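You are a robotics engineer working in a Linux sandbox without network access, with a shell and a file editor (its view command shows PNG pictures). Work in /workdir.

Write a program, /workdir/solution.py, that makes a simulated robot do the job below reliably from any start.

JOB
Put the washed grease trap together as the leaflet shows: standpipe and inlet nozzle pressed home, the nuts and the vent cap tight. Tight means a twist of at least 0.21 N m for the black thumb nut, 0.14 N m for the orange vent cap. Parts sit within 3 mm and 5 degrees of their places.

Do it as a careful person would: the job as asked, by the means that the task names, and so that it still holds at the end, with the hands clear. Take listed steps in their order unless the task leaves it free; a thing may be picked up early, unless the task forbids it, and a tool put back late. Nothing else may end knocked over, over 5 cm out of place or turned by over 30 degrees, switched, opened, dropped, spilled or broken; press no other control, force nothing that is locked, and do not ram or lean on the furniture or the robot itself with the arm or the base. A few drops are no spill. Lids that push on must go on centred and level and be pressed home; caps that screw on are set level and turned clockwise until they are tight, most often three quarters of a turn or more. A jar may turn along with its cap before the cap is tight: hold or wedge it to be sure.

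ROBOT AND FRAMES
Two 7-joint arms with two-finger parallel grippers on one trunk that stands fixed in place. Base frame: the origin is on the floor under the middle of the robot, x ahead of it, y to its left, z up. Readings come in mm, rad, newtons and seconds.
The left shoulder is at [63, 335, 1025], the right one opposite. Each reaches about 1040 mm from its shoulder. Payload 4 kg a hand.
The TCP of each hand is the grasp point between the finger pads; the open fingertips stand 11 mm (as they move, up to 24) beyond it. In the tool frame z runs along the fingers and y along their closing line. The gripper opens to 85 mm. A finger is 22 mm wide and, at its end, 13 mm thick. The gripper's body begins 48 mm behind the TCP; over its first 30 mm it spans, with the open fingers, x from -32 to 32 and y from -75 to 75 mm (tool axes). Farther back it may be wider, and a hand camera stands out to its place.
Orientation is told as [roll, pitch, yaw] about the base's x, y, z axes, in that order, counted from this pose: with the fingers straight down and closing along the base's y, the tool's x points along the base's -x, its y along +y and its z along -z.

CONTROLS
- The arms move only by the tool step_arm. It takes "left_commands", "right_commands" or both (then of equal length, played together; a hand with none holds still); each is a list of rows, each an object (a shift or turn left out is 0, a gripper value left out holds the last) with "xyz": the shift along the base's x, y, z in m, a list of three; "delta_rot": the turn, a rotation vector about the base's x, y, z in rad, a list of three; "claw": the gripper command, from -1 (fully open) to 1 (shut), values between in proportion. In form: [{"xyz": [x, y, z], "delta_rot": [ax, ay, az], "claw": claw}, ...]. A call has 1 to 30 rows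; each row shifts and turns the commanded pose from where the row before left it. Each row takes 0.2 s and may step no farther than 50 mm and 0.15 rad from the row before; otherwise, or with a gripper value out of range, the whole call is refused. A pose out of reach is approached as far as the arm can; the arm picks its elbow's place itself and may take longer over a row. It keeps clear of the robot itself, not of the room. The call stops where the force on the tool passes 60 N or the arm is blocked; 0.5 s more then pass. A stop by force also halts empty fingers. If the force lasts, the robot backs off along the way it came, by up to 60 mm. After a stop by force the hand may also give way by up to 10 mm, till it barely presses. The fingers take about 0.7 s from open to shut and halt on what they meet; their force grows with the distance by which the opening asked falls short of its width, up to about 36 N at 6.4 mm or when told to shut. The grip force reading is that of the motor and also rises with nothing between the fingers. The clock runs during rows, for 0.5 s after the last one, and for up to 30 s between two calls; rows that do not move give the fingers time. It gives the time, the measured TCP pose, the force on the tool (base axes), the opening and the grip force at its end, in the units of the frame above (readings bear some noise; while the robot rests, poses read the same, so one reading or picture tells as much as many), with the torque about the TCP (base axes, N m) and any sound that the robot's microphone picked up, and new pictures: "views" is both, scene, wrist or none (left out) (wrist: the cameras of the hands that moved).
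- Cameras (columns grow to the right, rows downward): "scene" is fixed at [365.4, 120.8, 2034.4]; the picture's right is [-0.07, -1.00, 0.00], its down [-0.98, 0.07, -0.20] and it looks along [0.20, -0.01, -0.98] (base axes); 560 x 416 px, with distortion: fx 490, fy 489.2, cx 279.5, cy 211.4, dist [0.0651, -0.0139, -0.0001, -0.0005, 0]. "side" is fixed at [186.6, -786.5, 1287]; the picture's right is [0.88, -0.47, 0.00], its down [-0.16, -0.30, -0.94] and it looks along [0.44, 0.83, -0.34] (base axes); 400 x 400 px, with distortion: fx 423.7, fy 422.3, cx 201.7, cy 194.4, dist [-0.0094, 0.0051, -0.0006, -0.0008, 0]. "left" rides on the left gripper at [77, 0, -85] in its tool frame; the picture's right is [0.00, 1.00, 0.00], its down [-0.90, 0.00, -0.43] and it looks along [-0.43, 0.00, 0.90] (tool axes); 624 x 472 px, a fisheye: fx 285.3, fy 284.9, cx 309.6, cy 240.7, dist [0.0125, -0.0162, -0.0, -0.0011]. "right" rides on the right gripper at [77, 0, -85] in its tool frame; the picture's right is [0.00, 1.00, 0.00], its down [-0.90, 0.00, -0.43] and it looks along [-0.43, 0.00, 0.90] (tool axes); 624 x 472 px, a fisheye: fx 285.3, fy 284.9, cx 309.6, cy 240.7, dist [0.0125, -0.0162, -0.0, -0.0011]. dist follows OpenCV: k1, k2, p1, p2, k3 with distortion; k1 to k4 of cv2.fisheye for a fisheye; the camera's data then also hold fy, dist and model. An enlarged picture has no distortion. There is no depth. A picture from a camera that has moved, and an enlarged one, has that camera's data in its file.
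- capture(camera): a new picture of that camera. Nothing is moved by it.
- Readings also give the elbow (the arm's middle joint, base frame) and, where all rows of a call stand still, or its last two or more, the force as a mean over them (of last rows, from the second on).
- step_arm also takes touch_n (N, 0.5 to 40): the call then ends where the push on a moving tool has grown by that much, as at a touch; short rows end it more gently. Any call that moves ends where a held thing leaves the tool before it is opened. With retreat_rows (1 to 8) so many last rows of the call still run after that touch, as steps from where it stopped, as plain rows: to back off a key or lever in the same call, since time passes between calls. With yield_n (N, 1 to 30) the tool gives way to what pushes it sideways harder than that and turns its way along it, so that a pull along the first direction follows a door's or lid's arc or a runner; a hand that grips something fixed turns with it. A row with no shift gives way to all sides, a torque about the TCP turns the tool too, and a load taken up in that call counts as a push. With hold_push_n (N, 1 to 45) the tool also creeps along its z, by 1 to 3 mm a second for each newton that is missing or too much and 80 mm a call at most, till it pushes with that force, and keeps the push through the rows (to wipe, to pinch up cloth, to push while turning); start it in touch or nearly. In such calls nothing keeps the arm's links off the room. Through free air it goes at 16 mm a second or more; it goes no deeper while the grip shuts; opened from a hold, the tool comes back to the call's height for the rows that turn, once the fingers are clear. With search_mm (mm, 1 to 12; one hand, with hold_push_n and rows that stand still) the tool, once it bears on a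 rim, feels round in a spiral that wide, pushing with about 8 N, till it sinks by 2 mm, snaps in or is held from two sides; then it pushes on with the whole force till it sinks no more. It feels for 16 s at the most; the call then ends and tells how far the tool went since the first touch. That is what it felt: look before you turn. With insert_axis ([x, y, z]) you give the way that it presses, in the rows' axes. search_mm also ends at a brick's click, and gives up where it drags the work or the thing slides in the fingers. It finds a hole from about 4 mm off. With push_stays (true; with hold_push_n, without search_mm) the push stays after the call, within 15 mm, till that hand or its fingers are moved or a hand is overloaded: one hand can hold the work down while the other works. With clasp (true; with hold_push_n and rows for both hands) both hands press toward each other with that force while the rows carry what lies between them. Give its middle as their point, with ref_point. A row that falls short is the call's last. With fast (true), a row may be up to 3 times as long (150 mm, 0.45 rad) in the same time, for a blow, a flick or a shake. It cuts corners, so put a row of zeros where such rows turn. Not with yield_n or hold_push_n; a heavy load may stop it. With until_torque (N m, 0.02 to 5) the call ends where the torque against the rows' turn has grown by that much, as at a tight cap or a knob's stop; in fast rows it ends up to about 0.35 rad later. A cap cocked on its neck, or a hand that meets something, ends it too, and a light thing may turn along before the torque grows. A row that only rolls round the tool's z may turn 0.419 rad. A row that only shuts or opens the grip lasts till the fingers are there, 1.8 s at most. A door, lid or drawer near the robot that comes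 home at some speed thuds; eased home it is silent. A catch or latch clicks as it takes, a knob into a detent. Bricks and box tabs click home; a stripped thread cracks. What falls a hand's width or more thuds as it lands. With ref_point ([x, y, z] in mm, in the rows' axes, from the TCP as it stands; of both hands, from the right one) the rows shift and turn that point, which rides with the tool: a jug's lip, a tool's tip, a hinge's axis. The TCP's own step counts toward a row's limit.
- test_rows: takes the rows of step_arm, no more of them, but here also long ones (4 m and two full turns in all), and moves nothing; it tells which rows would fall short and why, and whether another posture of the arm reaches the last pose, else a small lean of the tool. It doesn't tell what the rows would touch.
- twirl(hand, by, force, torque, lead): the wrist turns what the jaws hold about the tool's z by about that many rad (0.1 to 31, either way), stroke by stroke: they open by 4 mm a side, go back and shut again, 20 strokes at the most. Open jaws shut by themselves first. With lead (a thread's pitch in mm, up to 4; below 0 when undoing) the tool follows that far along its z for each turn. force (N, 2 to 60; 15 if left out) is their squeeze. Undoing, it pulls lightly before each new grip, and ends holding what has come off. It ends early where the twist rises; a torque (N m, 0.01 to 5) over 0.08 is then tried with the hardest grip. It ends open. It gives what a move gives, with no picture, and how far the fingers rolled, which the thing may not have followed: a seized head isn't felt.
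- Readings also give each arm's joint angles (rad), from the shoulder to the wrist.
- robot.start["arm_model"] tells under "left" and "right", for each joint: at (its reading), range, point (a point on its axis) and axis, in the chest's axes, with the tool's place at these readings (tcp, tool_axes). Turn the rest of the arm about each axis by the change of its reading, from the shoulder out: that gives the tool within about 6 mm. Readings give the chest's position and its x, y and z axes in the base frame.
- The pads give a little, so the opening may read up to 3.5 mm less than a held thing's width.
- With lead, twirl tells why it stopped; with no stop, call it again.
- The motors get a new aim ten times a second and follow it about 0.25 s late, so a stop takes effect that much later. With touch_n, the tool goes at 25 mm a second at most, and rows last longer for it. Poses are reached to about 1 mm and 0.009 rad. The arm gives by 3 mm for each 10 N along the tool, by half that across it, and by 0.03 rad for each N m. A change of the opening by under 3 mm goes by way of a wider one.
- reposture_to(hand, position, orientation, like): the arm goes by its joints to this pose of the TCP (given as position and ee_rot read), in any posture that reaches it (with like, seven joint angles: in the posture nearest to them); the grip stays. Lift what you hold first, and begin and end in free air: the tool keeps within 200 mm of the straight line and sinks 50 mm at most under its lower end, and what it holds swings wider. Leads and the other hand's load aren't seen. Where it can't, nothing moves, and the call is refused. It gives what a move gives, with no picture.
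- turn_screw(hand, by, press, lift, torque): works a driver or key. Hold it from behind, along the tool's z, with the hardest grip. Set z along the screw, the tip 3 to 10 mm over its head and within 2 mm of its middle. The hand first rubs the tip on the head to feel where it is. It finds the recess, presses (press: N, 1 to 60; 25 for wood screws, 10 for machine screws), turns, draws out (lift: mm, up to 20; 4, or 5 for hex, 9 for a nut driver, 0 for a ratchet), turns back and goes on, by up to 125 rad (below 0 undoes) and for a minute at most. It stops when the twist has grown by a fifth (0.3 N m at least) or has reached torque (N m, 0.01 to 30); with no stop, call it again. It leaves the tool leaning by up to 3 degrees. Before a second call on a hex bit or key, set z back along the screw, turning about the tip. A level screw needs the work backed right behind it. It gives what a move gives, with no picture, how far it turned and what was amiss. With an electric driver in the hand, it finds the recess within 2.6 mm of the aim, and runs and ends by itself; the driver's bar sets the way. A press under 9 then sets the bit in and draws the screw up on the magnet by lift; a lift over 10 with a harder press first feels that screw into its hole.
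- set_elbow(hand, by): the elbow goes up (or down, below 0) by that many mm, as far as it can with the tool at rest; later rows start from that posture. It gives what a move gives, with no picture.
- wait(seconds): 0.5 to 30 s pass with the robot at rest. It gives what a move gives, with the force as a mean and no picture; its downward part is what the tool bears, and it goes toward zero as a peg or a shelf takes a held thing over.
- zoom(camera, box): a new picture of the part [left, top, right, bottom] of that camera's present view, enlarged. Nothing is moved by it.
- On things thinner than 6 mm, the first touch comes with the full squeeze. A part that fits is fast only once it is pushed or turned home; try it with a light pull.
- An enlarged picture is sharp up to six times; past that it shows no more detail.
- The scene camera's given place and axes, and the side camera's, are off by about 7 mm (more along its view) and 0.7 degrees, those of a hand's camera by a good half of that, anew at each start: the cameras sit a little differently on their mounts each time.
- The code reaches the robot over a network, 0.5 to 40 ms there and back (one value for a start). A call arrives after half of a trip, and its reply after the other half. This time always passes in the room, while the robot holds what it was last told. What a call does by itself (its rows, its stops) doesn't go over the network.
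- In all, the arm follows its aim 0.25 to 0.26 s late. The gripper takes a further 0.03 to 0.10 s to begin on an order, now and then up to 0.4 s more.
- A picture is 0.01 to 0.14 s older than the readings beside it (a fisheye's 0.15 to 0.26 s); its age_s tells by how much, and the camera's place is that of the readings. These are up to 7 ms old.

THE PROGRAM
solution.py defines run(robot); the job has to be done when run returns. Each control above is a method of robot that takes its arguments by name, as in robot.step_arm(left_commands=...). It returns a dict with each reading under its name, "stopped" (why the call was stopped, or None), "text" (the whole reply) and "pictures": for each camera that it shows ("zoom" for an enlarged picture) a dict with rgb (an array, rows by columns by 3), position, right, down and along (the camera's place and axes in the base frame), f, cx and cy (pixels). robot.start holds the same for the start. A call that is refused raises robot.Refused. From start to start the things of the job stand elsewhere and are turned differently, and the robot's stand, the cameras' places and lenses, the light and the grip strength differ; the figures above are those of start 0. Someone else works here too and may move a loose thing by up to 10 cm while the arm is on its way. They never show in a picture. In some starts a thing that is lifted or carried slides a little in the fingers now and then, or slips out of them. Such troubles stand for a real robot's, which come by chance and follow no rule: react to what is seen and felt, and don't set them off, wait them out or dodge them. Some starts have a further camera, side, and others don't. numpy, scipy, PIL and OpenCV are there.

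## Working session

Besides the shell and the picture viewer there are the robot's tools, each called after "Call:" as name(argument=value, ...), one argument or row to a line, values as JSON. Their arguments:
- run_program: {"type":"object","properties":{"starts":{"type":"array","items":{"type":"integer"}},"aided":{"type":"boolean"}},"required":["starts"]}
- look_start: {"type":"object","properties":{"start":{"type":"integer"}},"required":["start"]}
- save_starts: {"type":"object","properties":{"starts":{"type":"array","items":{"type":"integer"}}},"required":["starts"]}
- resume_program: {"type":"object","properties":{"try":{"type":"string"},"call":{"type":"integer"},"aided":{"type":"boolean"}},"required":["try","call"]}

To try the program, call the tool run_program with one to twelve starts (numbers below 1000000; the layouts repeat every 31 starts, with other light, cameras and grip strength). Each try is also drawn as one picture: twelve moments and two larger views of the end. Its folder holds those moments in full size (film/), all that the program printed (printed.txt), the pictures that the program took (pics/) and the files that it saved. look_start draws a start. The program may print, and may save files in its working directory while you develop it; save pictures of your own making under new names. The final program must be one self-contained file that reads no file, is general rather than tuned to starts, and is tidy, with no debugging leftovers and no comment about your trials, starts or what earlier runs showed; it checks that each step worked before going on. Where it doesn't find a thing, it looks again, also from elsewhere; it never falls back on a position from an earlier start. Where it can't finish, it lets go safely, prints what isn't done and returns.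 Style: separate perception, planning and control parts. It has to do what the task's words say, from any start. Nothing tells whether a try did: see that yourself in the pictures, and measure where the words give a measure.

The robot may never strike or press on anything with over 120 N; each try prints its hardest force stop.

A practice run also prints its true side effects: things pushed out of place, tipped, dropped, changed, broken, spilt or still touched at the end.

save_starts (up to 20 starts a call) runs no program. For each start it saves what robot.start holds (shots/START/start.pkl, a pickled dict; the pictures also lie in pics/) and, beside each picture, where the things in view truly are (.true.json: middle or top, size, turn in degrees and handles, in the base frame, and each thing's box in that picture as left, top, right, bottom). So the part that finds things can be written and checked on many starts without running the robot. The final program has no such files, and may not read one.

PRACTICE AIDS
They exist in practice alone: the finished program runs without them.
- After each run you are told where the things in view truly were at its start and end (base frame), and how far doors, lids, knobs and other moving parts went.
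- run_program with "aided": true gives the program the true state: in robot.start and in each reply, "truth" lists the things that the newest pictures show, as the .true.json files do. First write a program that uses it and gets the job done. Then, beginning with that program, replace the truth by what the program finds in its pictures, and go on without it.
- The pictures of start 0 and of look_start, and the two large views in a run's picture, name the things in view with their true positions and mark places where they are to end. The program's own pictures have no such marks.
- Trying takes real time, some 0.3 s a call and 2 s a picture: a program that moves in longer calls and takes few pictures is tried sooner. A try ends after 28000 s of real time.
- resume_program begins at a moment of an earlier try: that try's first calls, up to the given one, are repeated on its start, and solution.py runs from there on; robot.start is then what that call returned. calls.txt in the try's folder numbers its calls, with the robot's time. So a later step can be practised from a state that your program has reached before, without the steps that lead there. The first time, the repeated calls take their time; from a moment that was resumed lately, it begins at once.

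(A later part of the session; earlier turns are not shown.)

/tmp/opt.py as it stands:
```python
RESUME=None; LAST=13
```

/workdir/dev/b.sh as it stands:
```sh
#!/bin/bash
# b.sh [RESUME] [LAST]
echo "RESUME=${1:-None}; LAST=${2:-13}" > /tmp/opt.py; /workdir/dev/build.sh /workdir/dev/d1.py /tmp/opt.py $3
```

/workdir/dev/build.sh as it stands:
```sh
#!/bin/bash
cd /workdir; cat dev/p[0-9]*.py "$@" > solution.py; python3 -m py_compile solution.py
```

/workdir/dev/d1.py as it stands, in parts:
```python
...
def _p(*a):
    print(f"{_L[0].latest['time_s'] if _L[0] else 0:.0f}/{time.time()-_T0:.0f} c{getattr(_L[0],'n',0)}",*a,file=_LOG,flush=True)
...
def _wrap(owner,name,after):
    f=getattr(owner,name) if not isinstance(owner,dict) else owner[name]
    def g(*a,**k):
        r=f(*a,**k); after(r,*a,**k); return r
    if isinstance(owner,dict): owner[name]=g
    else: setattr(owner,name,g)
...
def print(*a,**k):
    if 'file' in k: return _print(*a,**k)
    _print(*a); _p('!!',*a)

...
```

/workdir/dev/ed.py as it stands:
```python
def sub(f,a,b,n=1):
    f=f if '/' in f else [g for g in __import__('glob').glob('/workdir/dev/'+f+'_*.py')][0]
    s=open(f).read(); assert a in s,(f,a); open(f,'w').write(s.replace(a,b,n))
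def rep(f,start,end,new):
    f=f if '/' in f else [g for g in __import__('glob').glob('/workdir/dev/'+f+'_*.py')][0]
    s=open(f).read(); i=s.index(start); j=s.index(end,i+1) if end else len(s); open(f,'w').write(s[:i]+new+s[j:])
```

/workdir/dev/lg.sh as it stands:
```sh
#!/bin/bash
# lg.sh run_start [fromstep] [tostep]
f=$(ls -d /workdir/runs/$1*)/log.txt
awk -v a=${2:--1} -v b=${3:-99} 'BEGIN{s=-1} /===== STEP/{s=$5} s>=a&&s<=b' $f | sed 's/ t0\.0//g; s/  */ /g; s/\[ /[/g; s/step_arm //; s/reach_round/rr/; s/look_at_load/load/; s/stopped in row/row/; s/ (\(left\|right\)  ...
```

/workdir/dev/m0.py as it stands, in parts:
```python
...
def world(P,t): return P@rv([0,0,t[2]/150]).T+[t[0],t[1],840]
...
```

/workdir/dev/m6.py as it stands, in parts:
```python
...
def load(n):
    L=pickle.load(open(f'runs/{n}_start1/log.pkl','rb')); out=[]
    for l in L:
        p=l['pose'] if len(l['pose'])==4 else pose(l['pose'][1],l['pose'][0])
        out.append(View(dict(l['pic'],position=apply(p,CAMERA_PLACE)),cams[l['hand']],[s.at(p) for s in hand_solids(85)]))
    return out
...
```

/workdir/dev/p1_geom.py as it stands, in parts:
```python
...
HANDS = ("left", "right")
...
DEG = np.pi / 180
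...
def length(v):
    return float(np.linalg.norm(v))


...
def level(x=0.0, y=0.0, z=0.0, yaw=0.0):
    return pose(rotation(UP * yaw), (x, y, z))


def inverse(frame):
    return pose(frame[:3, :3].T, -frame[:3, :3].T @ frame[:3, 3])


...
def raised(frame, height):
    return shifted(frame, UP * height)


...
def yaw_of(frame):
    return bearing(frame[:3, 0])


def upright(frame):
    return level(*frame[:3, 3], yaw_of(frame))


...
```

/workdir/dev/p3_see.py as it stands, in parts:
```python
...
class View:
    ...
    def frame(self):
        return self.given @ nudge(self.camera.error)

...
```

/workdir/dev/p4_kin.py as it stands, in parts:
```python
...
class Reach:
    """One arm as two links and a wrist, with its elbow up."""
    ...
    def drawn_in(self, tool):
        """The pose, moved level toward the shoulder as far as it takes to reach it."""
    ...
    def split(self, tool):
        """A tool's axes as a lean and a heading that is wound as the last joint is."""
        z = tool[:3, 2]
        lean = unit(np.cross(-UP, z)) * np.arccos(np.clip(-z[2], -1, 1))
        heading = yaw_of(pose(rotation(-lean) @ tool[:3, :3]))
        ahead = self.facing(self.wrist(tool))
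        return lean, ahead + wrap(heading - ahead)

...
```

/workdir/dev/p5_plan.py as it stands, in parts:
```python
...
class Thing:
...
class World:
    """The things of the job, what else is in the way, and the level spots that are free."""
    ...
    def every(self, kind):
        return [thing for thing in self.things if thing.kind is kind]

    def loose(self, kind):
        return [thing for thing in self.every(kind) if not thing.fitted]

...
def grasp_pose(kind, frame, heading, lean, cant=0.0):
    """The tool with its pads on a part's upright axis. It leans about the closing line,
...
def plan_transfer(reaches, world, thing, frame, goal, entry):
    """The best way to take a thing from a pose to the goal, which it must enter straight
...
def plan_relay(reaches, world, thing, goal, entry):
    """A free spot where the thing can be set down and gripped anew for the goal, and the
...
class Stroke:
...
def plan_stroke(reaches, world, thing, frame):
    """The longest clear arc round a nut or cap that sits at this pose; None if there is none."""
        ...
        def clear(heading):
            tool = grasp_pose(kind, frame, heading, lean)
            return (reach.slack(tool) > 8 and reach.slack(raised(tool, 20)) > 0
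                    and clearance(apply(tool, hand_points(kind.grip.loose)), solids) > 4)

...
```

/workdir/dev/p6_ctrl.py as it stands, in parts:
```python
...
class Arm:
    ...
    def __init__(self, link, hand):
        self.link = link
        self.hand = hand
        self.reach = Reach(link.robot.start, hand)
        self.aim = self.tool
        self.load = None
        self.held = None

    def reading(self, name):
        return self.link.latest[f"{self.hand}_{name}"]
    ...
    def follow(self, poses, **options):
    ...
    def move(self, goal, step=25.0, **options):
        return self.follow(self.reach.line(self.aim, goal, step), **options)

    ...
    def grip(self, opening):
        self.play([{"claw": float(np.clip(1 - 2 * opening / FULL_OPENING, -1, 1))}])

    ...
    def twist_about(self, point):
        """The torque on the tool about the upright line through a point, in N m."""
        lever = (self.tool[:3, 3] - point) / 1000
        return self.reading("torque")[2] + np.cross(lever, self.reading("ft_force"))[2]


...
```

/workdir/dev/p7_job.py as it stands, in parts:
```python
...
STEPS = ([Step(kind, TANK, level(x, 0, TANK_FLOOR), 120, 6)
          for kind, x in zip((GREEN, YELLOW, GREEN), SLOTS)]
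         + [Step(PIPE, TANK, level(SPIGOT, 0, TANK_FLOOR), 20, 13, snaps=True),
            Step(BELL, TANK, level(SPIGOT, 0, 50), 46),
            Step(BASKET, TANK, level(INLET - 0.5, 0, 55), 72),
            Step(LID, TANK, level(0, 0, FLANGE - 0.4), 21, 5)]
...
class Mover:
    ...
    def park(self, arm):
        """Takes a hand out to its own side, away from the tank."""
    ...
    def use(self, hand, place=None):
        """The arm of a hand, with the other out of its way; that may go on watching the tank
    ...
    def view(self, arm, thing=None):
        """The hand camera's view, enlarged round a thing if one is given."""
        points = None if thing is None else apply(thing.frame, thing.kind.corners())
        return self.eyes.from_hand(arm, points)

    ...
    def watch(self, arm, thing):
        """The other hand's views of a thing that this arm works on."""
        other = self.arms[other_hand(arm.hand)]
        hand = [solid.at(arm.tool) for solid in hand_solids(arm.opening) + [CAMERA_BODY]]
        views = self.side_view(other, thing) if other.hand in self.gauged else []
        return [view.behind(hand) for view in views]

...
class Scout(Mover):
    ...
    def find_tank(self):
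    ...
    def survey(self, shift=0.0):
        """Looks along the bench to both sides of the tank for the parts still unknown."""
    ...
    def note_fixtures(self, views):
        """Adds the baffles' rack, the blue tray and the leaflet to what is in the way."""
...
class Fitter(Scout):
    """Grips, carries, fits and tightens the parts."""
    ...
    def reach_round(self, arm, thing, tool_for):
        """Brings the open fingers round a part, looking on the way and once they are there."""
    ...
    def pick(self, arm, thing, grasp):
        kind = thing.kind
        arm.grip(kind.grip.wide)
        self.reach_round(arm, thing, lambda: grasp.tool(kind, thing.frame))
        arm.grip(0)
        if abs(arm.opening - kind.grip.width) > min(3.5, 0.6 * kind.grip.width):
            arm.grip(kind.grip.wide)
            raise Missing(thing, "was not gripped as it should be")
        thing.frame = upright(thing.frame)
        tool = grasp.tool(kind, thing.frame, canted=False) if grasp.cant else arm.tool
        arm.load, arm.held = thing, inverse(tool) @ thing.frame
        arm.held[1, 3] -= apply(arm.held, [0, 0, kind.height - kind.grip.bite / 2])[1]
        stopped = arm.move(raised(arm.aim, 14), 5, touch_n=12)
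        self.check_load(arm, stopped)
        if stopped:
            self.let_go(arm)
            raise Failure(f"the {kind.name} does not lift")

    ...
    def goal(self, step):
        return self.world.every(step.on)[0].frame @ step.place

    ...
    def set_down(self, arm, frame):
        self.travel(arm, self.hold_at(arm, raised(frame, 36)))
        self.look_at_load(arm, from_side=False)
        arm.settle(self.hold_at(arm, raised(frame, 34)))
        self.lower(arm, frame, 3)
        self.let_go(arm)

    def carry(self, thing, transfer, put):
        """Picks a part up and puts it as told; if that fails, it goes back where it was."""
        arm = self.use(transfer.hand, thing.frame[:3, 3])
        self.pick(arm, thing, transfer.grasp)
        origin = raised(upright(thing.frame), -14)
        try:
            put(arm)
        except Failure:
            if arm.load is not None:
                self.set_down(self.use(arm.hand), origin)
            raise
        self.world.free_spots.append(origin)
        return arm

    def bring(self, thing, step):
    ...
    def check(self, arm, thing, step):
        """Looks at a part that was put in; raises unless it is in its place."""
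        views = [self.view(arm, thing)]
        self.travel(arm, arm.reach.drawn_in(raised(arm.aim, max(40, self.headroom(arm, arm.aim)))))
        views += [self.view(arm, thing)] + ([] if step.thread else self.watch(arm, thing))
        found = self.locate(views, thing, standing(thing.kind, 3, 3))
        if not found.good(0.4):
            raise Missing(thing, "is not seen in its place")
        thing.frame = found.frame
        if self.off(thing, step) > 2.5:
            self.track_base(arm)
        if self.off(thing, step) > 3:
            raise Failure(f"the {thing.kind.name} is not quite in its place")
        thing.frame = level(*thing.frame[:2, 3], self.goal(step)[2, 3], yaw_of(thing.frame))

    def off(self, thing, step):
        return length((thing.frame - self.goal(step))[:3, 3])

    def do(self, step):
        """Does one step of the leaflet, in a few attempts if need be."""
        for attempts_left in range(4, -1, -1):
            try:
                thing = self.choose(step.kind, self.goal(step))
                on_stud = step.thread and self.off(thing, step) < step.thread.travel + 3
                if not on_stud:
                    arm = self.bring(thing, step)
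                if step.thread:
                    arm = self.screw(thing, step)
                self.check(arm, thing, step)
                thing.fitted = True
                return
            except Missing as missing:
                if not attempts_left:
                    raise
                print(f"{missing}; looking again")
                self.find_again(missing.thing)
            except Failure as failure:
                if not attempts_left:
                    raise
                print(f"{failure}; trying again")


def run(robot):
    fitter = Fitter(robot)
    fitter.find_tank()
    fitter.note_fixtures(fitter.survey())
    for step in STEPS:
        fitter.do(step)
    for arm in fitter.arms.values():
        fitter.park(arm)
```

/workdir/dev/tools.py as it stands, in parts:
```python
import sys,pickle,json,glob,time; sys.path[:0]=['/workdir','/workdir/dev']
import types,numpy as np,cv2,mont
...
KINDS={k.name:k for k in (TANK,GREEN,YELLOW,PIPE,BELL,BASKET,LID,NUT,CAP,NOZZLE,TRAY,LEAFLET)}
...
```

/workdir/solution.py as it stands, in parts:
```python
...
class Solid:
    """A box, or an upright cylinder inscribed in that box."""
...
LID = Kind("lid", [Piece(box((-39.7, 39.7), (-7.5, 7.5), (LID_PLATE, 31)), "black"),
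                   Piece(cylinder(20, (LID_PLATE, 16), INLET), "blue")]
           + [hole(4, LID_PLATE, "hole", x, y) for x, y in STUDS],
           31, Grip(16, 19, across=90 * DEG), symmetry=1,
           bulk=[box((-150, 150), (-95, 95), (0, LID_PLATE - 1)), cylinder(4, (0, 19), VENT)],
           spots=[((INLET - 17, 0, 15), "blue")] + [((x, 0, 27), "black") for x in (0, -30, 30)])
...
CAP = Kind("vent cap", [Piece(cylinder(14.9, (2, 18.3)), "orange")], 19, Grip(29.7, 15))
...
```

View /workdir/v/f.png

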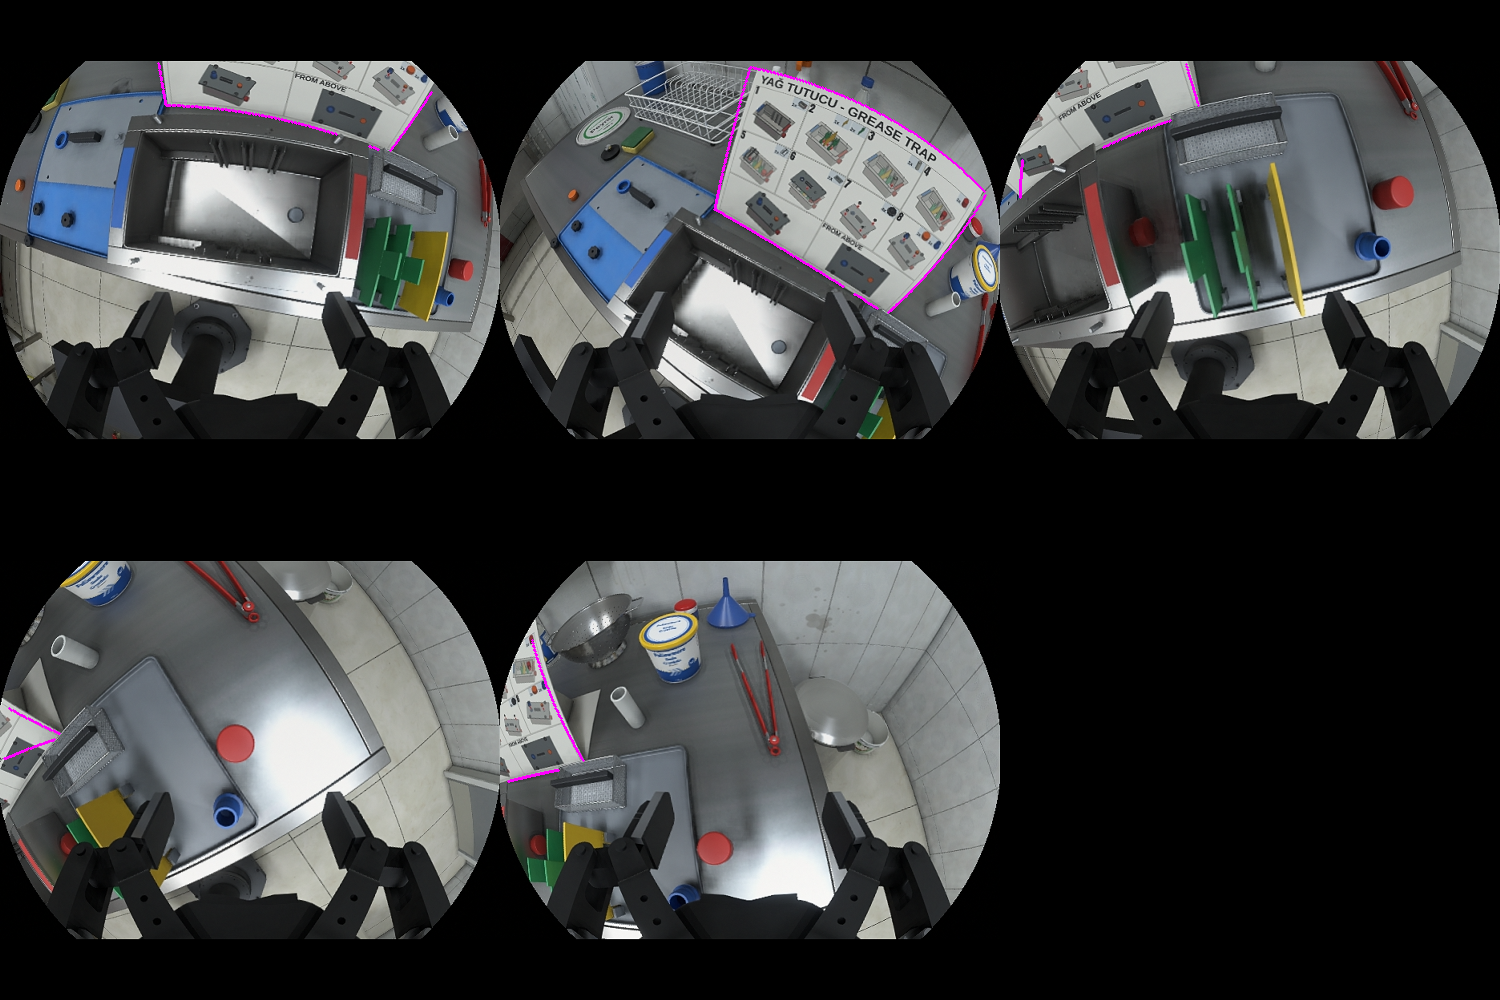

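```bash
cd /workdir && cat > /tmp/e.py <<'E'
import sys; sys.path[:0]=['/workdir/dev']
from ed import *
sub('p7','''        views += [self.view(arm, thing)] + ([] if step.thread else self.watch(arm, thing))''','''        views += [self.view(arm, thing)] + self.watch(arm, thing)''')
sub('p7','''        return length((thing.frame - self.goal(step))[:3, 3])
''','''        """How far a part is from its place; it cannot be below its seat, so that counts less."""
        gap = (thing.frame - self.goal(step))[:3, 3]
        return length([*gap[:2], max(gap[2], -gap[2] / 2)])
''')
rep('p7','def run(robot):',None,'''    def withdraw(self, arm):
        """Sets down what a hand still holds and takes the hand clear."""
        if arm.load is not None:
            thing = arm.load
            self.set_down(arm, level(*thing.home[:3, 3], yaw_of(thing.home)))
        if self.world.things:
            self.park(arm)


def run(robot):
    fitter = Fitter(robot)
    undone = list(STEPS)
    try:
        fitter.find_tank()
        fitter.note_fixtures(fitter.survey())
        while undone:
            fitter.do(undone[0])
            undone.pop(0)
    except (Failure, robot.Refused) as failure:
        print(f"Stopped: {failure}. Not done: {', '.join(step.kind.name for step in undone)}.")
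    for arm in fitter.arms.values():
        try:
            fitter.withdraw(arm)
        except (Failure, robot.Refused) as failure:
            print(f"The {arm.hand} hand could not be taken clear: {failure}.")
''')
sub('p7','''                print(f"{failure}; trying again")


    def withdraw''','''                print(f"{failure}; trying again")

    def withdraw''')
sub('p7','''            thing = arm.load
            self.set_down(arm, level(*thing.home[:3, 3], yaw_of(thing.home)))
''','''            self.set_down(arm, arm.origin)
''')
sub('p7','''        origin = raised(upright(thing.frame), -14)
        try:
            put(arm)
        except Failure:
            if arm.load is not None:
                self.set_down(self.use(arm.hand), origin)
            raise
        self.world.free_spots.append(origin)
''','''        try:
            put(arm)
        except Failure:
            if arm.load is not None:
                self.set_down(self.use(arm.hand), arm.origin)
            raise
        self.world.free_spots.append(arm.origin)
''')
sub('p7','''        arm.load, arm.held = thing, inverse(tool) @ thing.frame
''','''        arm.load, arm.held, arm.origin = thing, inverse(tool) @ thing.frame, thing.frame
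''')
sub('p6','''        self.held = None
''','''        self.held = None
        self.origin = None
''')
E
python3 /tmp/e.py; cat > /tmp/a.py <<'E'
import sys; sys.path[:0]=['/workdir/dev']
from tools import *
st=pickle.load(open(f'/workdir/runs/022_start2/state11.pkl','rb'))
w=World(); w.things=[Thing(KINDS[n],F,b) for n,F,b in st['things']]; w.fixtures=[Solid(*s) for s in st['fix']]; w.free_spots=st['spots']
for s in w.fixtures: print(s.frame[:3,3],s.half)
w.fixtures=[s for s in w.fixtures if s.half.max()<200]
re={h:Reach(st['start'],h) for h in HANDS}
t=w.loose(CAP)[0]; goal=w.every(LID)[0].frame@STEPS[11].place
T=time.time(); print(plan_transfer(re,w,t,t.frame,goal,13),time.time()-T)
T=time.time(); print(plan_relay(re,w,t,goal,13),time.time()-T)
E
python3 /tmp/a.py
```

```text
[701.27 108.53 849.07] [  3.5 162.5   6. ]
[701.23 421.53 849.07] [  3.5 162.5   6. ]
[860.25 265.05 849.07] [160.    3.5   6. ]
[542.25 265.01 849.07] [160.    3.5   6. ]
[603.69 662.25 975.07] [210.    1.  148.5]
[ 689.24 -339.    859.97] [11.  11.5 15. ]
[ 574.24 -339.05  859.97] [11.  11.5 15. ]
[ 689.33 -293.11  855.46] [11.  11.5 15. ]
[ 574.33 -293.31  855.47] [11.  11.5 15. ]
[ 689.11 -384.4   859.23] [11.  11.5 15. ]
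[ 574.11 -384.45  859.23] [11.  11.5 15. ]
Transfer(hand='left', grasp=Grasp(heading=np.float64(0.7853981633974483), lean=np.float64(0.4363323129985824), cant=np.float64(0.0), side=3, merit=np.float64(33.1996237658671)), spin=np.float64(0.0)) 1.7613754272460938
(array([[  -0.  ,   -1.  ,    0.  ,  630.59],
       [   1.  ,   -0.  ,    0.  , -340.11],
       [   0.  ,    0.  ,    1.  ,  844.95],
       [   0.  ,    0.  ,    0.  ,    1.  ]]), Transfer(hand='left', grasp=Grasp(heading=np.float64(1.0471975511965976), lean=np.float64(0.6108652381980153), cant=np.float64(0.0), side=4, merit=np.float64(30.2273637639922)), spin=np.float64(3.141592653589793))) 11.328428745269775
```

```bash
cd /workdir && cat > dev/x7.py <<'E'

# ---- torque probe after the job
import resource
_F=[None]
_wrap(Fitter,'__init__',lambda r,s,robot:_F.__setitem__(0,s))
_run2=run
def _probe(f):
    for step in STEPS:
        if not step.thread: continue
        try: goal=f.goal(step)
        except IndexError: return
        ts=[t for t in f.world.every(step.kind) if t.fitted and length((t.frame-goal)[:3,3])<5]
        if not ts: continue
        thing=ts[0]; kind=thing.kind; height=goal[2,3]
        stroke=plan_stroke(f.reaches,f.world,thing,level(*thing.frame[:2,3],height))
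        if stroke is None: continue
        tool_at=lambda h:grasp_pose(kind,level(*thing.frame[:2,3],height),h,stroke.lean)
        arm=f.use(stroke.hand); arm.grip(kind.grip.loose); mid=(stroke.first+stroke.last)/2
        f.reach_round(arm,thing,lambda:tool_at(mid)); arm.grip(0); out=[]
        for i in range(0,12):
            arm.follow([tool_at(mid-i*1.5*DEG)]*2)
            out.append((round((mid-arm.reach.split(arm.tool)[1])/DEG,1),round(float(arm.twist_about(thing.frame[:3,3])),2)))
            if out[-1][1]>2.2*step.thread.twist: break
        _p('PROBE',kind.name,stroke.lean/DEG,' '.join(f'{a}:{b}' for a,b in out))
        arm.grip(kind.grip.loose); arm.move(arm.reach.drawn_in(raised(arm.aim,25)),8)
def run(robot):
    _run2(robot); _p('===== STEP 13 end, MB',resource.getrusage(0).ru_maxrss/1e3)
    if PROBE:
        try: _probe(_F[0])
        except Failure as e: _p('probe failed',e)
        for arm in _F[0].arms.values(): _F[0].withdraw(arm)
PROBE=True
E
dev/b.sh None 13 dev/x7.py
```

```text
(no output)
```

Call:
run_program(
  starts=[0,3,4,5,6,7,8,9,11,12],
  aided=true,
)

```text
start 0: the simulator could not run this start; take another

start 3: the simulator could not run this start; take another

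start 4: the simulator could not run this start; take another

start 5: the simulator could not run this start; take another

start 6: the simulator could not run this start; take another

start 7: the program ran to its end; ended at 1151 s after 598 calls; force stops 0; side effects: none; picture: runs/023_start7/film.png
truly, at the start (base frame, mm): steel grease trap tank middle [618.0, -69.0, 912.0], turned -89.0 degrees; green baffle middle [582.0, -293.0, 901.0], turned -90.0 degrees; yellow baffle middle [582.0, -383.0, 901.0], turned -90.0 degrees; green baffle middle [582.0, -338.0, 901.0], turned -90.0 degrees; red siphon bell middle [622.0, -460.0, 870.0], turned -90.0 degrees; steel strainer basket middle [732.0, -350.0, 875.0], turned 0.0 degrees; grey trap lid middle [710.0, 265.0, 859.0], turned -90.0 degrees; white standpipe middle [731.0, -458.0, 888.0], turned -58.0 degrees; black thumb nut middle [507.0, 384.0, 852.0], turned -162.0 degrees; black thumb nut middle [584.0, 234.0, 852.0], turned -6.0 degrees; black thumb nut middle [474.0, 227.0, 848.0], turned -78.0 degrees; black thumb nut middle [537.0, 482.0, 848.0], turned -133.0 degrees; blue inlet nozzle middle [609.0, -572.0, 867.0], turned 102.0 degrees; orange vent cap middle [568.0, 367.0, 853.0], turned 92.0 degrees; blue draining tray middle [652.0, 265.0, 846.0], turned -90.0 degrees
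truly, at the end (base frame, mm): steel grease trap tank middle [618.0, -69.0, 912.0], turned -89.0 degrees; green baffle middle [618.0, -34.0, 904.0], turned -89.0 degrees; yellow baffle middle [618.0, -72.0, 904.0], turned -89.0 degrees; green baffle middle [582.0, -338.0, 901.0], turned -90.0 degrees; red siphon bell middle [622.0, -460.0, 870.0], turned -90.0 degrees; steel strainer basket middle [732.0, -350.0, 875.0], turned 0.0 degrees; grey trap lid middle [710.0, 265.0, 859.0], turned -90.0 degrees; white standpipe middle [731.0, -458.0, 888.0], turned -58.0 degrees; black thumb nut middle [507.0, 384.0, 852.0], turned -162.0 degrees; black thumb nut middle [584.0, 234.0, 852.0], turned -6.0 degrees; black thumb nut middle [474.0, 227.0, 848.0], turned -78.0 degrees; black thumb nut middle [537.0, 482.0, 848.0], turned -133.0 degrees; blue inlet nozzle middle [609.0, -572.0, 867.0], turned 102.0 degrees; orange vent cap middle [568.0, 367.0, 853.0], turned 92.0 degrees
the yellow baffle slipped out of the fingers; looking again
no yellow baffle was found; trying again
no yellow baffle was found; trying again
no yellow baffle was found; trying again
Stopped: no yellow baffle was found. Not done: yellow baffle, green baffle, standpipe, siphon bell, strainer basket, lid, thumb nut, thumb nut, thumb nut, thumb nut, vent cap, inlet nozzle.

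start 8: the program ran to its end; ended at 1914 s after 1008 calls; force stops 0; side effects: none; picture: runs/023_start8/film.png
truly, at the start (base frame, mm): steel grease trap tank middle [599.0, -77.0, 912.0], turned -87.0 degrees; green baffle middle [582.0, -293.0, 901.0], turned -90.0 degrees; yellow baffle middle [582.0, -383.0, 901.0], turned -90.0 degrees; green baffle middle [582.0, -338.0, 901.0], turned -90.0 degrees; red siphon bell middle [542.0, -453.0, 870.0], turned -147.0 degrees; steel strainer basket middle [732.0, -350.0, 875.0], turned 0.0 degrees; grey trap lid middle [710.0, 265.0, 859.0], turned -90.0 degrees; white standpipe middle [707.0, -461.0, 888.0], turned -30.0 degrees; black thumb nut middle [477.0, 508.0, 848.0], turned -90.0 degrees; black thumb nut middle [473.0, 156.0, 848.0], turned -110.0 degrees; black thumb nut middle [633.0, 503.0, 848.0], turned -165.0 degrees; black thumb nut middle [562.0, 301.0, 852.0], turned 8.0 degrees; blue inlet nozzle middle [573.0, -608.0, 867.0], turned -162.0 degrees; orange vent cap middle [542.0, 385.0, 853.0], turned -90.0 degrees; grey draining tray middle [642.0, -395.0, 857.0], turned -90.0 degrees
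truly, at the end (base frame, mm): steel grease trap tank middle [599.0, -76.0, 912.0], turned -87.0 degrees; green baffle middle [597.0, -42.0, 904.0], turned -87.0 degrees; yellow baffle middle [599.0, -79.0, 904.0], turned -87.0 degrees; green baffle middle [602.0, -117.0, 904.0], turned -87.0 degrees; red siphon bell middle [602.0, -164.0, 916.0], turned -40.0 degrees; steel strainer basket middle [594.0, 8.0, 926.0], turned 93.0 degrees; grey trap lid middle [598.0, -77.0, 980.0], turned -87.0 degrees; white standpipe middle [603.0, -164.0, 891.0], turned 78.0 degrees; black thumb nut middle [520.0, -186.0, 978.0], turned 175.0 degrees; black thumb nut middle [509.0, 24.0, 978.0], turned -170.0 degrees; black thumb nut middle [677.0, 33.0, 978.0], turned 126.0 degrees; black thumb nut middle [688.0, -176.0, 978.0], turned -41.0 degrees; blue inlet nozzle middle [593.0, 6.0, 996.0], turned -97.0 degrees; orange vent cap middle [603.0, -164.0, 982.0], turned 138.0 degrees

start 9: the program ran to its end; ended at 2081 s after 1063 calls; force stops 0; side effects: none; picture: runs/023_start9/film.png
truly, at the start (base frame, mm): steel grease trap tank middle [644.0, 17.0, 912.0], turned -89.0 degrees; green baffle middle [632.0, -193.0, 901.0], turned -90.0 degrees; yellow baffle middle [632.0, -283.0, 901.0], turned -90.0 degrees; green baffle middle [632.0, -238.0, 901.0], turned -90.0 degrees; red siphon bell middle [668.0, -384.0, 870.0], turned -36.0 degrees; steel strainer basket middle [782.0, -250.0, 875.0], turned 0.0 degrees; grey trap lid middle [760.0, 365.0, 859.0], turned -90.0 degrees; white standpipe middle [759.0, -516.0, 884.0], turned -127.0 degrees; black thumb nut middle [592.0, 245.0, 852.0], turned -90.0 degrees; black thumb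 nut middle [523.0, 285.0, 848.0], turned 24.0 degrees; black thumb nut middle [573.0, 374.0, 852.0], turned -57.0 degrees; black thumb nut middle [523.0, 479.0, 848.0], turned -66.0 degrees; blue inlet nozzle middle [532.0, -361.0, 867.0], turned 73.0 degrees; orange vent cap middle [677.0, 597.0, 849.0], turned -48.0 degrees
truly, at the end (base frame, mm): steel grease trap tank middle [643.0, 16.0, 912.0], turned -89.0 degrees; green baffle middle [644.0, 51.0, 904.0], turned -89.0 degrees; yellow baffle middle [642.0, 12.0, 904.0], turned -89.0 degrees; green baffle middle [643.0, -25.0, 904.0], turned -90.0 degrees; steel strainer basket middle [643.0, 100.0, 926.0], turned -89.0 degrees; grey trap lid middle [643.0, 16.0, 980.0], turned -89.0 degrees; white standpipe middle [644.0, -72.0, 891.0], turned -21.0 degrees; black thumb nut middle [558.0, 120.0, 978.0], turned 124.0 degrees; black thumb nut middle [728.0, -88.0, 978.0], turned 15.0 degrees; black thumb nut middle [726.0, 122.0, 978.0], turned -103.0 degrees; black thumb nut middle [560.0, -90.0, 978.0], turned -136.0 degrees; blue inlet nozzle middle [642.0, 99.0, 996.0], turned 74.0 degrees; orange vent cap middle [644.0, -72.0, 982.0], turned -108.0 degrees

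start 11: the simulator could not run this start; take another

start 12: the simulator could not run this start; take another
```

```bash
cd /workdir; ls runs | tail -12; for s in 0 3 4 5 6 11 12; do echo == $s; tail -3 runs/023_start$s/log.txt 2>/dev/null | cut -c1-200; tail -2 runs/023_start$s/calls.txt; done; grep -h 'PROBE\|!!\|MB' runs/023_start[89]/log.txt; dev/lg.sh 023_start7 1 1 | head -60
```

```text
022_start15
022_start2
023_start0
023_start11
023_start12
023_start3
023_start4
023_start5
023_start6
023_start7
023_start8
023_start9
== 0
191/459 c100  search lid: ['(760.4,415.9,843.4) y-89.9 t0.0 s0.97 n680']
191/516 c100  search yellow baffle: ['(632.1,-234.3,843.6) y90.2 t2.4 s0.87 n687']
191/1223 c100  search green baffle: ['(632.3,-143.4,840.9) y90.3 t2.2 s0.66 n573', '(632.3,-189.2,844.9) y90.2 t2.0 s0.65 n501']
== 3
20/35 c10  search tank: ['(616.6,71.3,842.0) y-93.2 t0.0 s0.62 n186']
36/57 c14  search tank: ['(613.2,72.4,841.4) y-92.6 t0.0 s0.87 n186']
138/198 c67  calib (615.6,71.6,840.0) y-92.5 t0.0 0.940234375 16  | err [0.6 0.6 0. ] y-0.5 t0 [array([ 2.25, -2.78,  0.74,  0.14, -0.59, -0.14]), array([ 1.53, -0.89, -9.25,  0.12, -0.29, -0.27])]
== 4
184/1338 c96  search strainer basket: ['(732.7,-349.7,842.9) y0.2 t0.0 s0.98 n384']
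184/1356 c96  search standpipe: ['(706.1,-601.4,840.8) y0.0 t0.0 s0.85 n409']
184/1364 c96  search siphon bell: ['(672.4,-478.0,843.6) y0.0 t0.0 s0.99 n261']
== 5
196/1343 c103  search strainer basket: ['(732.7,-249.3,843.0) y-0.2 t0.0 s0.93 n512']
196/1356 c103  search standpipe: ['(831.5,-298.5,839.9) y0.0 t0.0 s0.88 n454']
196/1359 c103  search siphon bell: ['(539.4,-492.5,839.4) y0.0 t0.0 s1.00 n177']
== 6
189/1335 c100  search siphon bell: ['(606.4,-411.2,843.1) y0.0 t0.0 s0.99 n262']
189/1344 c100  search inlet nozzle: ['(539.3,-429.1,843.9) y0.0 t0.0 s0.91 n232']
189/1348 c100  search vent cap: ['(618.8,533.9,839.6) y0.0 t0.0 s1.00 n200']
== 11
185/363 c97  search lid: ['(710.4,265.6,843.2) y-90.0 t0.0 s0.95 n828']
185/414 c97  search yellow baffle: ['(581.5,-385.1,843.8) y90.2 t2.6 s0.92 n587']
185/477 c97  search green baffle: ['(582.5,-339.6,844.9) y90.2 t2.1 s0.75 n630', '(582.0,-294.7,844.4) y90.4 t2.2 s0.73 n586']
== 12
182/1192 c95  search green baffle: ['(581.5,-143.9,840.8) y90.0 t2.4 s0.68 n508', '(582.1,-189.7,845.6) y90.2 t2.0 s0.65 n483']
182/1291 c95  search strainer basket: ['(732.7,-199.4,843.7) y-0.2 t0.0 s0.94 n512']
182/1308 c95  search standpipe: ['(749.1,-311.6,845.1) y0.0 t0.0 s0.87 n449']
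1864/4821 c978 ===== STEP 13 end, MB 684.004
1898/4908 c1001 PROBE thumb nut 0.0 -0.1:-0.17 1.4:0.18 2.5:0.24 3.7:0.21 5.3:0.34 6.8:0.23 8.4:0.35 9.4:0.45 11.2:0.42 12.7:0.32 14.1:0.39 15.6:0.42
1896/4930 c945 ===== STEP 13 end, MB 511.0
1928/4993 c968 PROBE thumb nut 0.0 0.1:0.18 1.3:0.1 2.6:0.17 4.4:0.22 5.8:0.02 7.3:0.14 8.6:0.1 10.4:0.15 11.9:0.1 13.6:-0.05 14.7:0.09 16.2:0.25
1969/5082 c994 PROBE thumb nut 35.0 0.3:0.04 1.3:0.16 2.7:0.18 4.3:0.15 5.8:0.08 7.4:0.13 8.8:0.13 10.2:0.06 12.2:0.12 13.7:0.02 15.4:0.0 16.7:0.04
2011/5167 c1020 PROBE thumb nut 25.0 0.1:-0.05 1.5:0.06 3.2:-0.03 4.6:0.03 5.9:0.2 7.1:0.15 8.4:0.23 10.1:0.19 11.6:0.43 12.9:0.38 14.8:0.41 15.9:0.34
2044/5255 c1044 PROBE thumb nut 0.0 -0.1:0.04 1.1:0.24 2.8:0.21 4.4:0.22 5.8:0.22 7.0:0.25 8.9:0.14 10.2:0.15 11.7:0.13 13.4:0.03 15.2:0.06 16.7:0.07
2073/5299 c1060 PROBE vent cap 0.0 -0.1:0.06 0.7:0.41
275/1556 c152 ===== STEP 1 yellow baffle at call 152
275/1556 c152 PLAN yellow baffle (581.2,-385.5,844.4) y90.2 t2.7 -> (617.9,-72.8,847.0) y-88.9 right head 0 lean 10 cant 0 end 1 m35
290/1577 c159 fit8 rr yellow baffle (581.0,-385.3,842.6) y90.1 t2.5 s1.00 n303 d[-0.2 0.2 -1.8] | err [-1. 0.2 -1. ] y0.1 t3
296/1585 c163 fit9 rr yellow baffle (581.0,-385.4,842.5) y90.1 t2.5 s1.00 n438 d[-0. -0. -0.] | err [-1. 0.2 -1. ] y0.1 t3
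296/1585 c163 fit10 rr yellow baffle (580.9,-385.5,842.6) y90.1 t2.6 s1.00 n298 d[-0.1 -0.1 0. ] | err [-1.1 0.1 -1. ] y0.1 t3
300/1594 c166 picked w 4.1 f 26.1
308/1612 c171 fit11 load yellow baffle (620.1,-70.9,1003.3) y90.9 t0.2 s0.95 n305 d[0.3 0.2 1.6] | err [0. -0.1 -0.2] y-0.1 t0
311/1623 c175 fit12 track_base tank (618.2,-68.7,840.0) y-88.8 s0.99 n279 d[0.4 0.1 0. ] | err [0.2 0.3 -0. ] y0.2 t0
317/1636 c180 fit13 load yellow baffle (620.5,-73.3,974.4) y91.4 t0.3 s0.96 n267 d[0.5 0. 1.5] | err [-0.9 -0.3 -0.1] y0.4 t0
322/1647 c183 lower gap -2.0 xy [0.5 -0.7] F [0.1, 0.0, -0.9]
328/1659 c184 # ['touch_n'] row 25: the held thing left the tool
329/1660 c185 !! the yellow baffle slipped out of the fingers; looking again
341/1676 c190 @ TRUTH moved yellow baffle [621. -73. 1032.] -> [618. -72. 904.] tilt 0
346/1683 c193 search yellow baffle: []
410/1779 c227 search yellow baffle: []
474/1873 c259 # [] right hand out of reach, approached as far as the arm can: row 6 (row 6: joint 1 at its end (1 is at the shoulder); short by 5.0 mm and 0.035 rad)
484/1892 c263 search yellow baffle: []
545/1984 c294 search yellow baffle: []
545/1984 c294 !! no yellow baffle was found; trying again
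610/2087 c328 search yellow baffle: []
675/2182 c362 search yellow baffle: []
744/2283 c395 search yellow baffle: []
744/2283 c395 !! no yellow baffle was found; trying again
810/2383 c429 search yellow baffle: []
873/2473 c461 # [] right hand out of reach, approached as far as the arm can: row 6 (row 6: joint 1 at its end (1 is at the shoulder); short by 5.0 mm and 0.035 rad)
884/2494 c465 search yellow baffle: []
945/2587 c496 search yellow baffle: []
945/2587 c496 !! no yellow baffle was found; trying again
1010/2675 c530 search yellow baffle: []
1075/2767 c564 search yellow baffle: []
1143/2860 c597 search yellow baffle: []
1143/2860 c597 !! Stopped: no yellow baffle was found. Not done: yellow baffle, green baffle, standpipe, siphon bell, strainer basket, lid, thumb nut, thumb nut, thumb nutail: cannot open 'runs/023_start0/calls.txt' for reading: No such file or directory
tail: cannot open 'runs/023_start3/calls.txt' for reading: No such file or directory
tail: cannot open 'runs/023_start4/calls.txt' for reading: No such file or directory
tail: cannot open 'runs/023_start5/calls.txt' for reading: No such file or directory
tail: cannot open 'runs/023_start6/calls.txt' for reading: No such file or directory
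tail: cannot open 'runs/023_start11/calls.txt' for reading: No such file or directory
tail: cannot open 'runs/023_start12/calls.txt' for reading: No such file or directory
```

```bash
cd /workdir && dev/lg.sh 023_start9 7 13 | grep -v ' rr \| load ' | cut -c1-175; dev/lg.sh 023_start8 13 13
```

```text
644/2273 c382 ===== STEP 7 thumb nut at call 382
644/2275 c382 PLAN thumb nut (591.8,244.8,842.9) y0.0 -> (557.9,120.0,970.0) y-89.2 left head 90 lean 10 cant 0 end -29 m28
670/2311 c396 picked w 30.1 f 24.8
682/2340 c403 fit54 track_base lid (643.4,15.8,964.8) y-89.2 s0.93 n356 d[-0.2 -0.8 0. ] | err [-0.6 -1.2 -0.7] y-0.2 t0
690/2357 c408 lower gap -0.7 xy [-0.2 0.6] F [-1.1, 0.8, 5.2]
693/2363 c410 STROKE left lean 0 87..-133
816/2647 c460 # ['until_torque', 'fast'] row 10: the torque grew by the amount asked
831/2682 c464 # ['until_torque'] row 23: the torque grew by the amount asked
839/2699 c468 # ['until_torque'] row 9: the torque grew by the amount asked
856/2726 c479 fit59 check thumb nut (558.0,119.7,970.2) y0.0 s0.81 n183 d[0.4 -0. 0.2] | err [-0. -0.3 0.7] t0
856/2726 c479 ===== STEP 8 thumb nut at call 479
856/2727 c479 PLAN thumb nut (523.3,285.1,838.6) y0.0 -> (728.7,-87.9,970.0) y-89.2 right head 0 lean 35 cant 0 end 16 m23
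884/2765 c493 picked w 29.6 f 24.9
902/2805 c502 fit64 track_base lid (643.7,16.4,964.8) y-89.0 s0.91 n284 d[0.1 0.1 0. ] | err [-0.3 -0.6 -0.7] y0.0 t0
910/2823 c508 lower gap -0.3 xy [0.2 0.1] F [-0.6, -0.8, 3.5]
913/2827 c510 STROKE right lean 35 90..-50
1123/3303 c587 # ['until_torque'] row 4: the torque grew by the amount asked
1132/3327 c591 # ['until_torque'] row 9: the torque grew by the amount asked
1139/3346 c595 # ['until_torque'] row 10: the torque grew by the amount asked
1156/3374 c606 fit69 check thumb nut (727.8,-88.5,970.0) y0.0 s0.85 n163 d[-1.1 -1. -0. ] | err [-0.2 -0.5 0.5] t0
1156/3374 c606 ===== STEP 9 thumb nut at call 606
1156/3375 c606 PLAN thumb nut (573.1,374.3,843.7) y0.0 -> (725.7,122.2,970.0) y-89.2 left head 0 lean 15 cant 0 end -14 m34
1182/3408 c619 picked w 29.9 f 24.7
1200/3446 c628 fit74 track_base lid (642.7,15.7,964.8) y-89.4 s0.84 n213 d[-0.8 -0.6 0. ] | err [-0.3 -0.3 0.3] y-0.4 t0
1208/3464 c634 # ['touch_n'] row 8: touch
1208/3464 c634 lower gap 4.1 xy [-0.2 0.4] F [-0.4, 0.1, 0.5]
1213/3476 c635 # ['hold_push_n', 'search_mm', 'insert_axis'] the left tool went since the first touch: [-2.3, 0.2, -8.0] row 5: it sank and bears again, or is held from t
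1214/3479 c636 lower gap -4.0 xy [-1.9 0.3] F [0.1, -0.1, 0.0]
1216/3483 c638 STROKE left lean 20 52..-88
1413/3919 c711 # ['until_torque'] row 13: the torque grew by the amount asked
1425/3948 c715 # ['until_torque'] row 20: the torque grew by the amount asked
1431/3964 c719 # ['until_torque'] row 5: the torque grew by the amount asked
1448/3992 c730 fit79 check thumb nut (725.0,121.7,969.9) y0.0 s0.81 n183 d[0.6 -0.4 -0.1] | err [-1. -0.3 0.4] t0
1448/3992 c730 ===== STEP 10 thumb nut at call 730
1448/3993 c730 PLAN thumb nut (525.7,480.5,847.4) y0.0 -> (560.3,-90.3,970.0) y-89.3 left head 0 lean 15 cant 0 end -44 m26
1469/4023 c742 picked w 29.4 f 25.2
1480/4050 c749 fit84 track_base lid (643.0,16.5,964.8) y-89.4 s0.93 n197 d[-0.3 0.4 0. ] | err [0. 0.5 0.3] y-0.4 t0
1489/4067 c755 # ['touch_n'] row 8: touch
1489/4067 c755 lower gap 5.6 xy [-0.1 -0.2] F [-0.3, 0.0, 0.1]
1492/4076 c756 # ['hold_push_n', 'search_mm', 'insert_axis'] the left tool went since the first touch: [-0.7, 0.6, -6.3] row 5: it sank and bears again, or is held from t
1493/4079 c757 lower gap -0.4 xy [-0.9 0.4] F [-0.3, 1.5, 5.8]
1496/4086 c759 STROKE left lean 0 70..-150
1633/4399 c808 # ['until_torque', 'fast'] row 10: the torque grew by the amount asked
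1648/4449 c812 # ['until_torque'] row 25: the torque grew by the amount asked
1656/4469 c816 # ['until_torque'] row 10: the torque grew by the amount asked
1673/4495 c827 fit89 check thumb nut (559.8,-90.2,970.3) y0.0 s0.77 n183 d[0.5 -0.6 0.3] | err [-0.2 -0.2 0.8] t0
1673/4495 c827 ===== STEP 11 vent cap at call 827
1673/4496 c827 PLAN vent cap (677.9,598.0,838.2) y0.0 -> (644.3,-71.7,972.3) y-89.3 left head 30 lean 15 cant 0 end -29 m35
1696/4523 c840 picked w 29.3 f 25.1
1708/4553 c847 fit94 track_base lid (643.5,15.9,964.8) y-89.1 s0.59 n29 d[0.3 -0.3 0. ] | err [0.5 -0.1 0.3] y-0.1 t0
1717/4573 c853 # ['touch_n'] row 7: touch
1717/4573 c853 lower gap -0.5 xy [-0.6 0.8] F [-0.9, 0.3, -0.3]
1719/4577 c855 STROKE right lean 0 134..-86
1795/4744 c885 # ['until_torque', 'fast'] row 10: the torque grew by the amount asked
1806/4770 c889 # ['until_torque'] row 14: the torque grew by the amount asked
1811/4782 c893 # ['until_torque'] row 3: the torque grew by the amount asked
1828/4809 c904 fit99 check vent cap (644.1,-72.4,971.4) y0.0 s0.91 n150 d[-0.5 -0.5 -0.9] | err [0.1 -0.4 -1.1] t0
1828/4809 c904 ===== STEP 12 inlet nozzle at call 904
1828/4810 c904 PLAN inlet nozzle (531.5,-360.2,840.2) y0.0 -> (642.2,99.4,969.3) y-89.3 right head 30 lean 20 cant 0 end 31 m33
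1849/4840 c916 picked w 30.9 f 24.7
1861/4870 c925 fit104 track_base lid (643.1,16.0,964.8) y-88.8 s0.87 n99 d[-0.1 -0.2 0. ] | err [0.1 0. 0.3] y0.2 t0
1873/4898 c934 # ['touch_n'] heard: snap
1873/4898 c934 lower gap -0.7 xy [-0.4 0.2] F [-3.5, -2.8, 5.2]
1883/4917 c943 fit106 check inlet nozzle (641.5,98.9,968.8) y0.9 s0.96 n261 d[0.1 -0.7 0.2] | err [-0.5 -0.1 0.3] t0
1896/4930 c945 ===== STEP 13 end, MB 511.0
1896/4931 c945 STROKE left lean 0 87..-133
1928/4993 c968 PROBE thumb nut 0.0 0.1:0.18 1.3:0.1 2.6:0.17 4.4:0.22 5.8:0.02 7.3:0.14 8.6:0.1 10.4:0.15 11.9:0.1 13.6:-0.05 14.7:0.09 16.2:0.25
1931/4999 c970 STROKE right lean 35 90..-50
1969/5082 c994 PROBE thumb nut 35.0 0.3:0.04 1.3:0.16 2.7:0.18 4.3:0.15 5.8:0.08 7.4:0.13 8.8:0.13 10.2:0.06 12.2:0.12 13.7:0.02 15.4:0.0 16.7:0.04
1972/5086 c996 STROKE left lean 25 52..-88
2011/5167 c1020 PROBE thumb nut 25.0 0.1:-0.05 1.5:0.06 3.2:-0.03 4.6:0.03 5.9:0.2 7.1:0.15 8.4:0.23 10.1:0.19 11.6:0.43 12.9:0.38 14.8:0.41 15.9:0.34
2014/5173 c1022 STROKE left lean 0 70..-150
2044/5255 c1044 PROBE thumb nut 0.0 -0.1:0.04 1.1:0.24 2.8:0.21 4.4:0.22 5.8:0.22 7.0:0.25 8.9:0.14 10.2:0.15 11.7:0.13 13.4:0.03 15.2:0.06 16.7:0.07
2046/5261 c1046 STROKE right lean 0 134..-86
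2073/5299 c1060 PROBE vent cap 0.0 -0.1:0.06 0.7:0.41
1864/4821 c978 ===== STEP 13 end, MB 684.004
1864/4822 c978 STROKE right lean 0 148..-72
1873/4835 c982 fit124 rr thumb nut (509.3,23.6,970.1) y3.6 s0.72 n61 d[1.7 5.2 0.1] | err [0.3 -0.4 0.6] t0
1879/4842 c986 fit125 rr thumb nut (509.3,23.7,970.2) y3.6 s0.85 n122 d[0. 0.1 0. ] | err [0.3 -0.3 0.7] t0
1879/4842 c986 fit126 rr thumb nut (509.2,23.6,970.0) y3.6 s1.00 n61 d[-0.1 -0. -0.2] | err [0.2 -0.4 0.5] t0
1898/4908 c1001 PROBE thumb nut 0.0 -0.1:-0.17 1.4:0.18 2.5:0.24 3.7:0.21 5.3:0.34 6.8:0.23 8.4:0.35 9.4:0.45 11.2:0.42 12.7:0.32 14.1:0.39 15.6:0.42
1902/4916 c1003 STROKE right lean 5 94..-66
1908/4924 c1007 fit127 rr thumb nut (699.0,-172.1,971.0) y3.6 s0.36 n61 d[0.9 -0.8 1. ] | err [11. 3.9 1.5] t0
1908/4924 c1007 probe failed the thumb nut is not where it was
```

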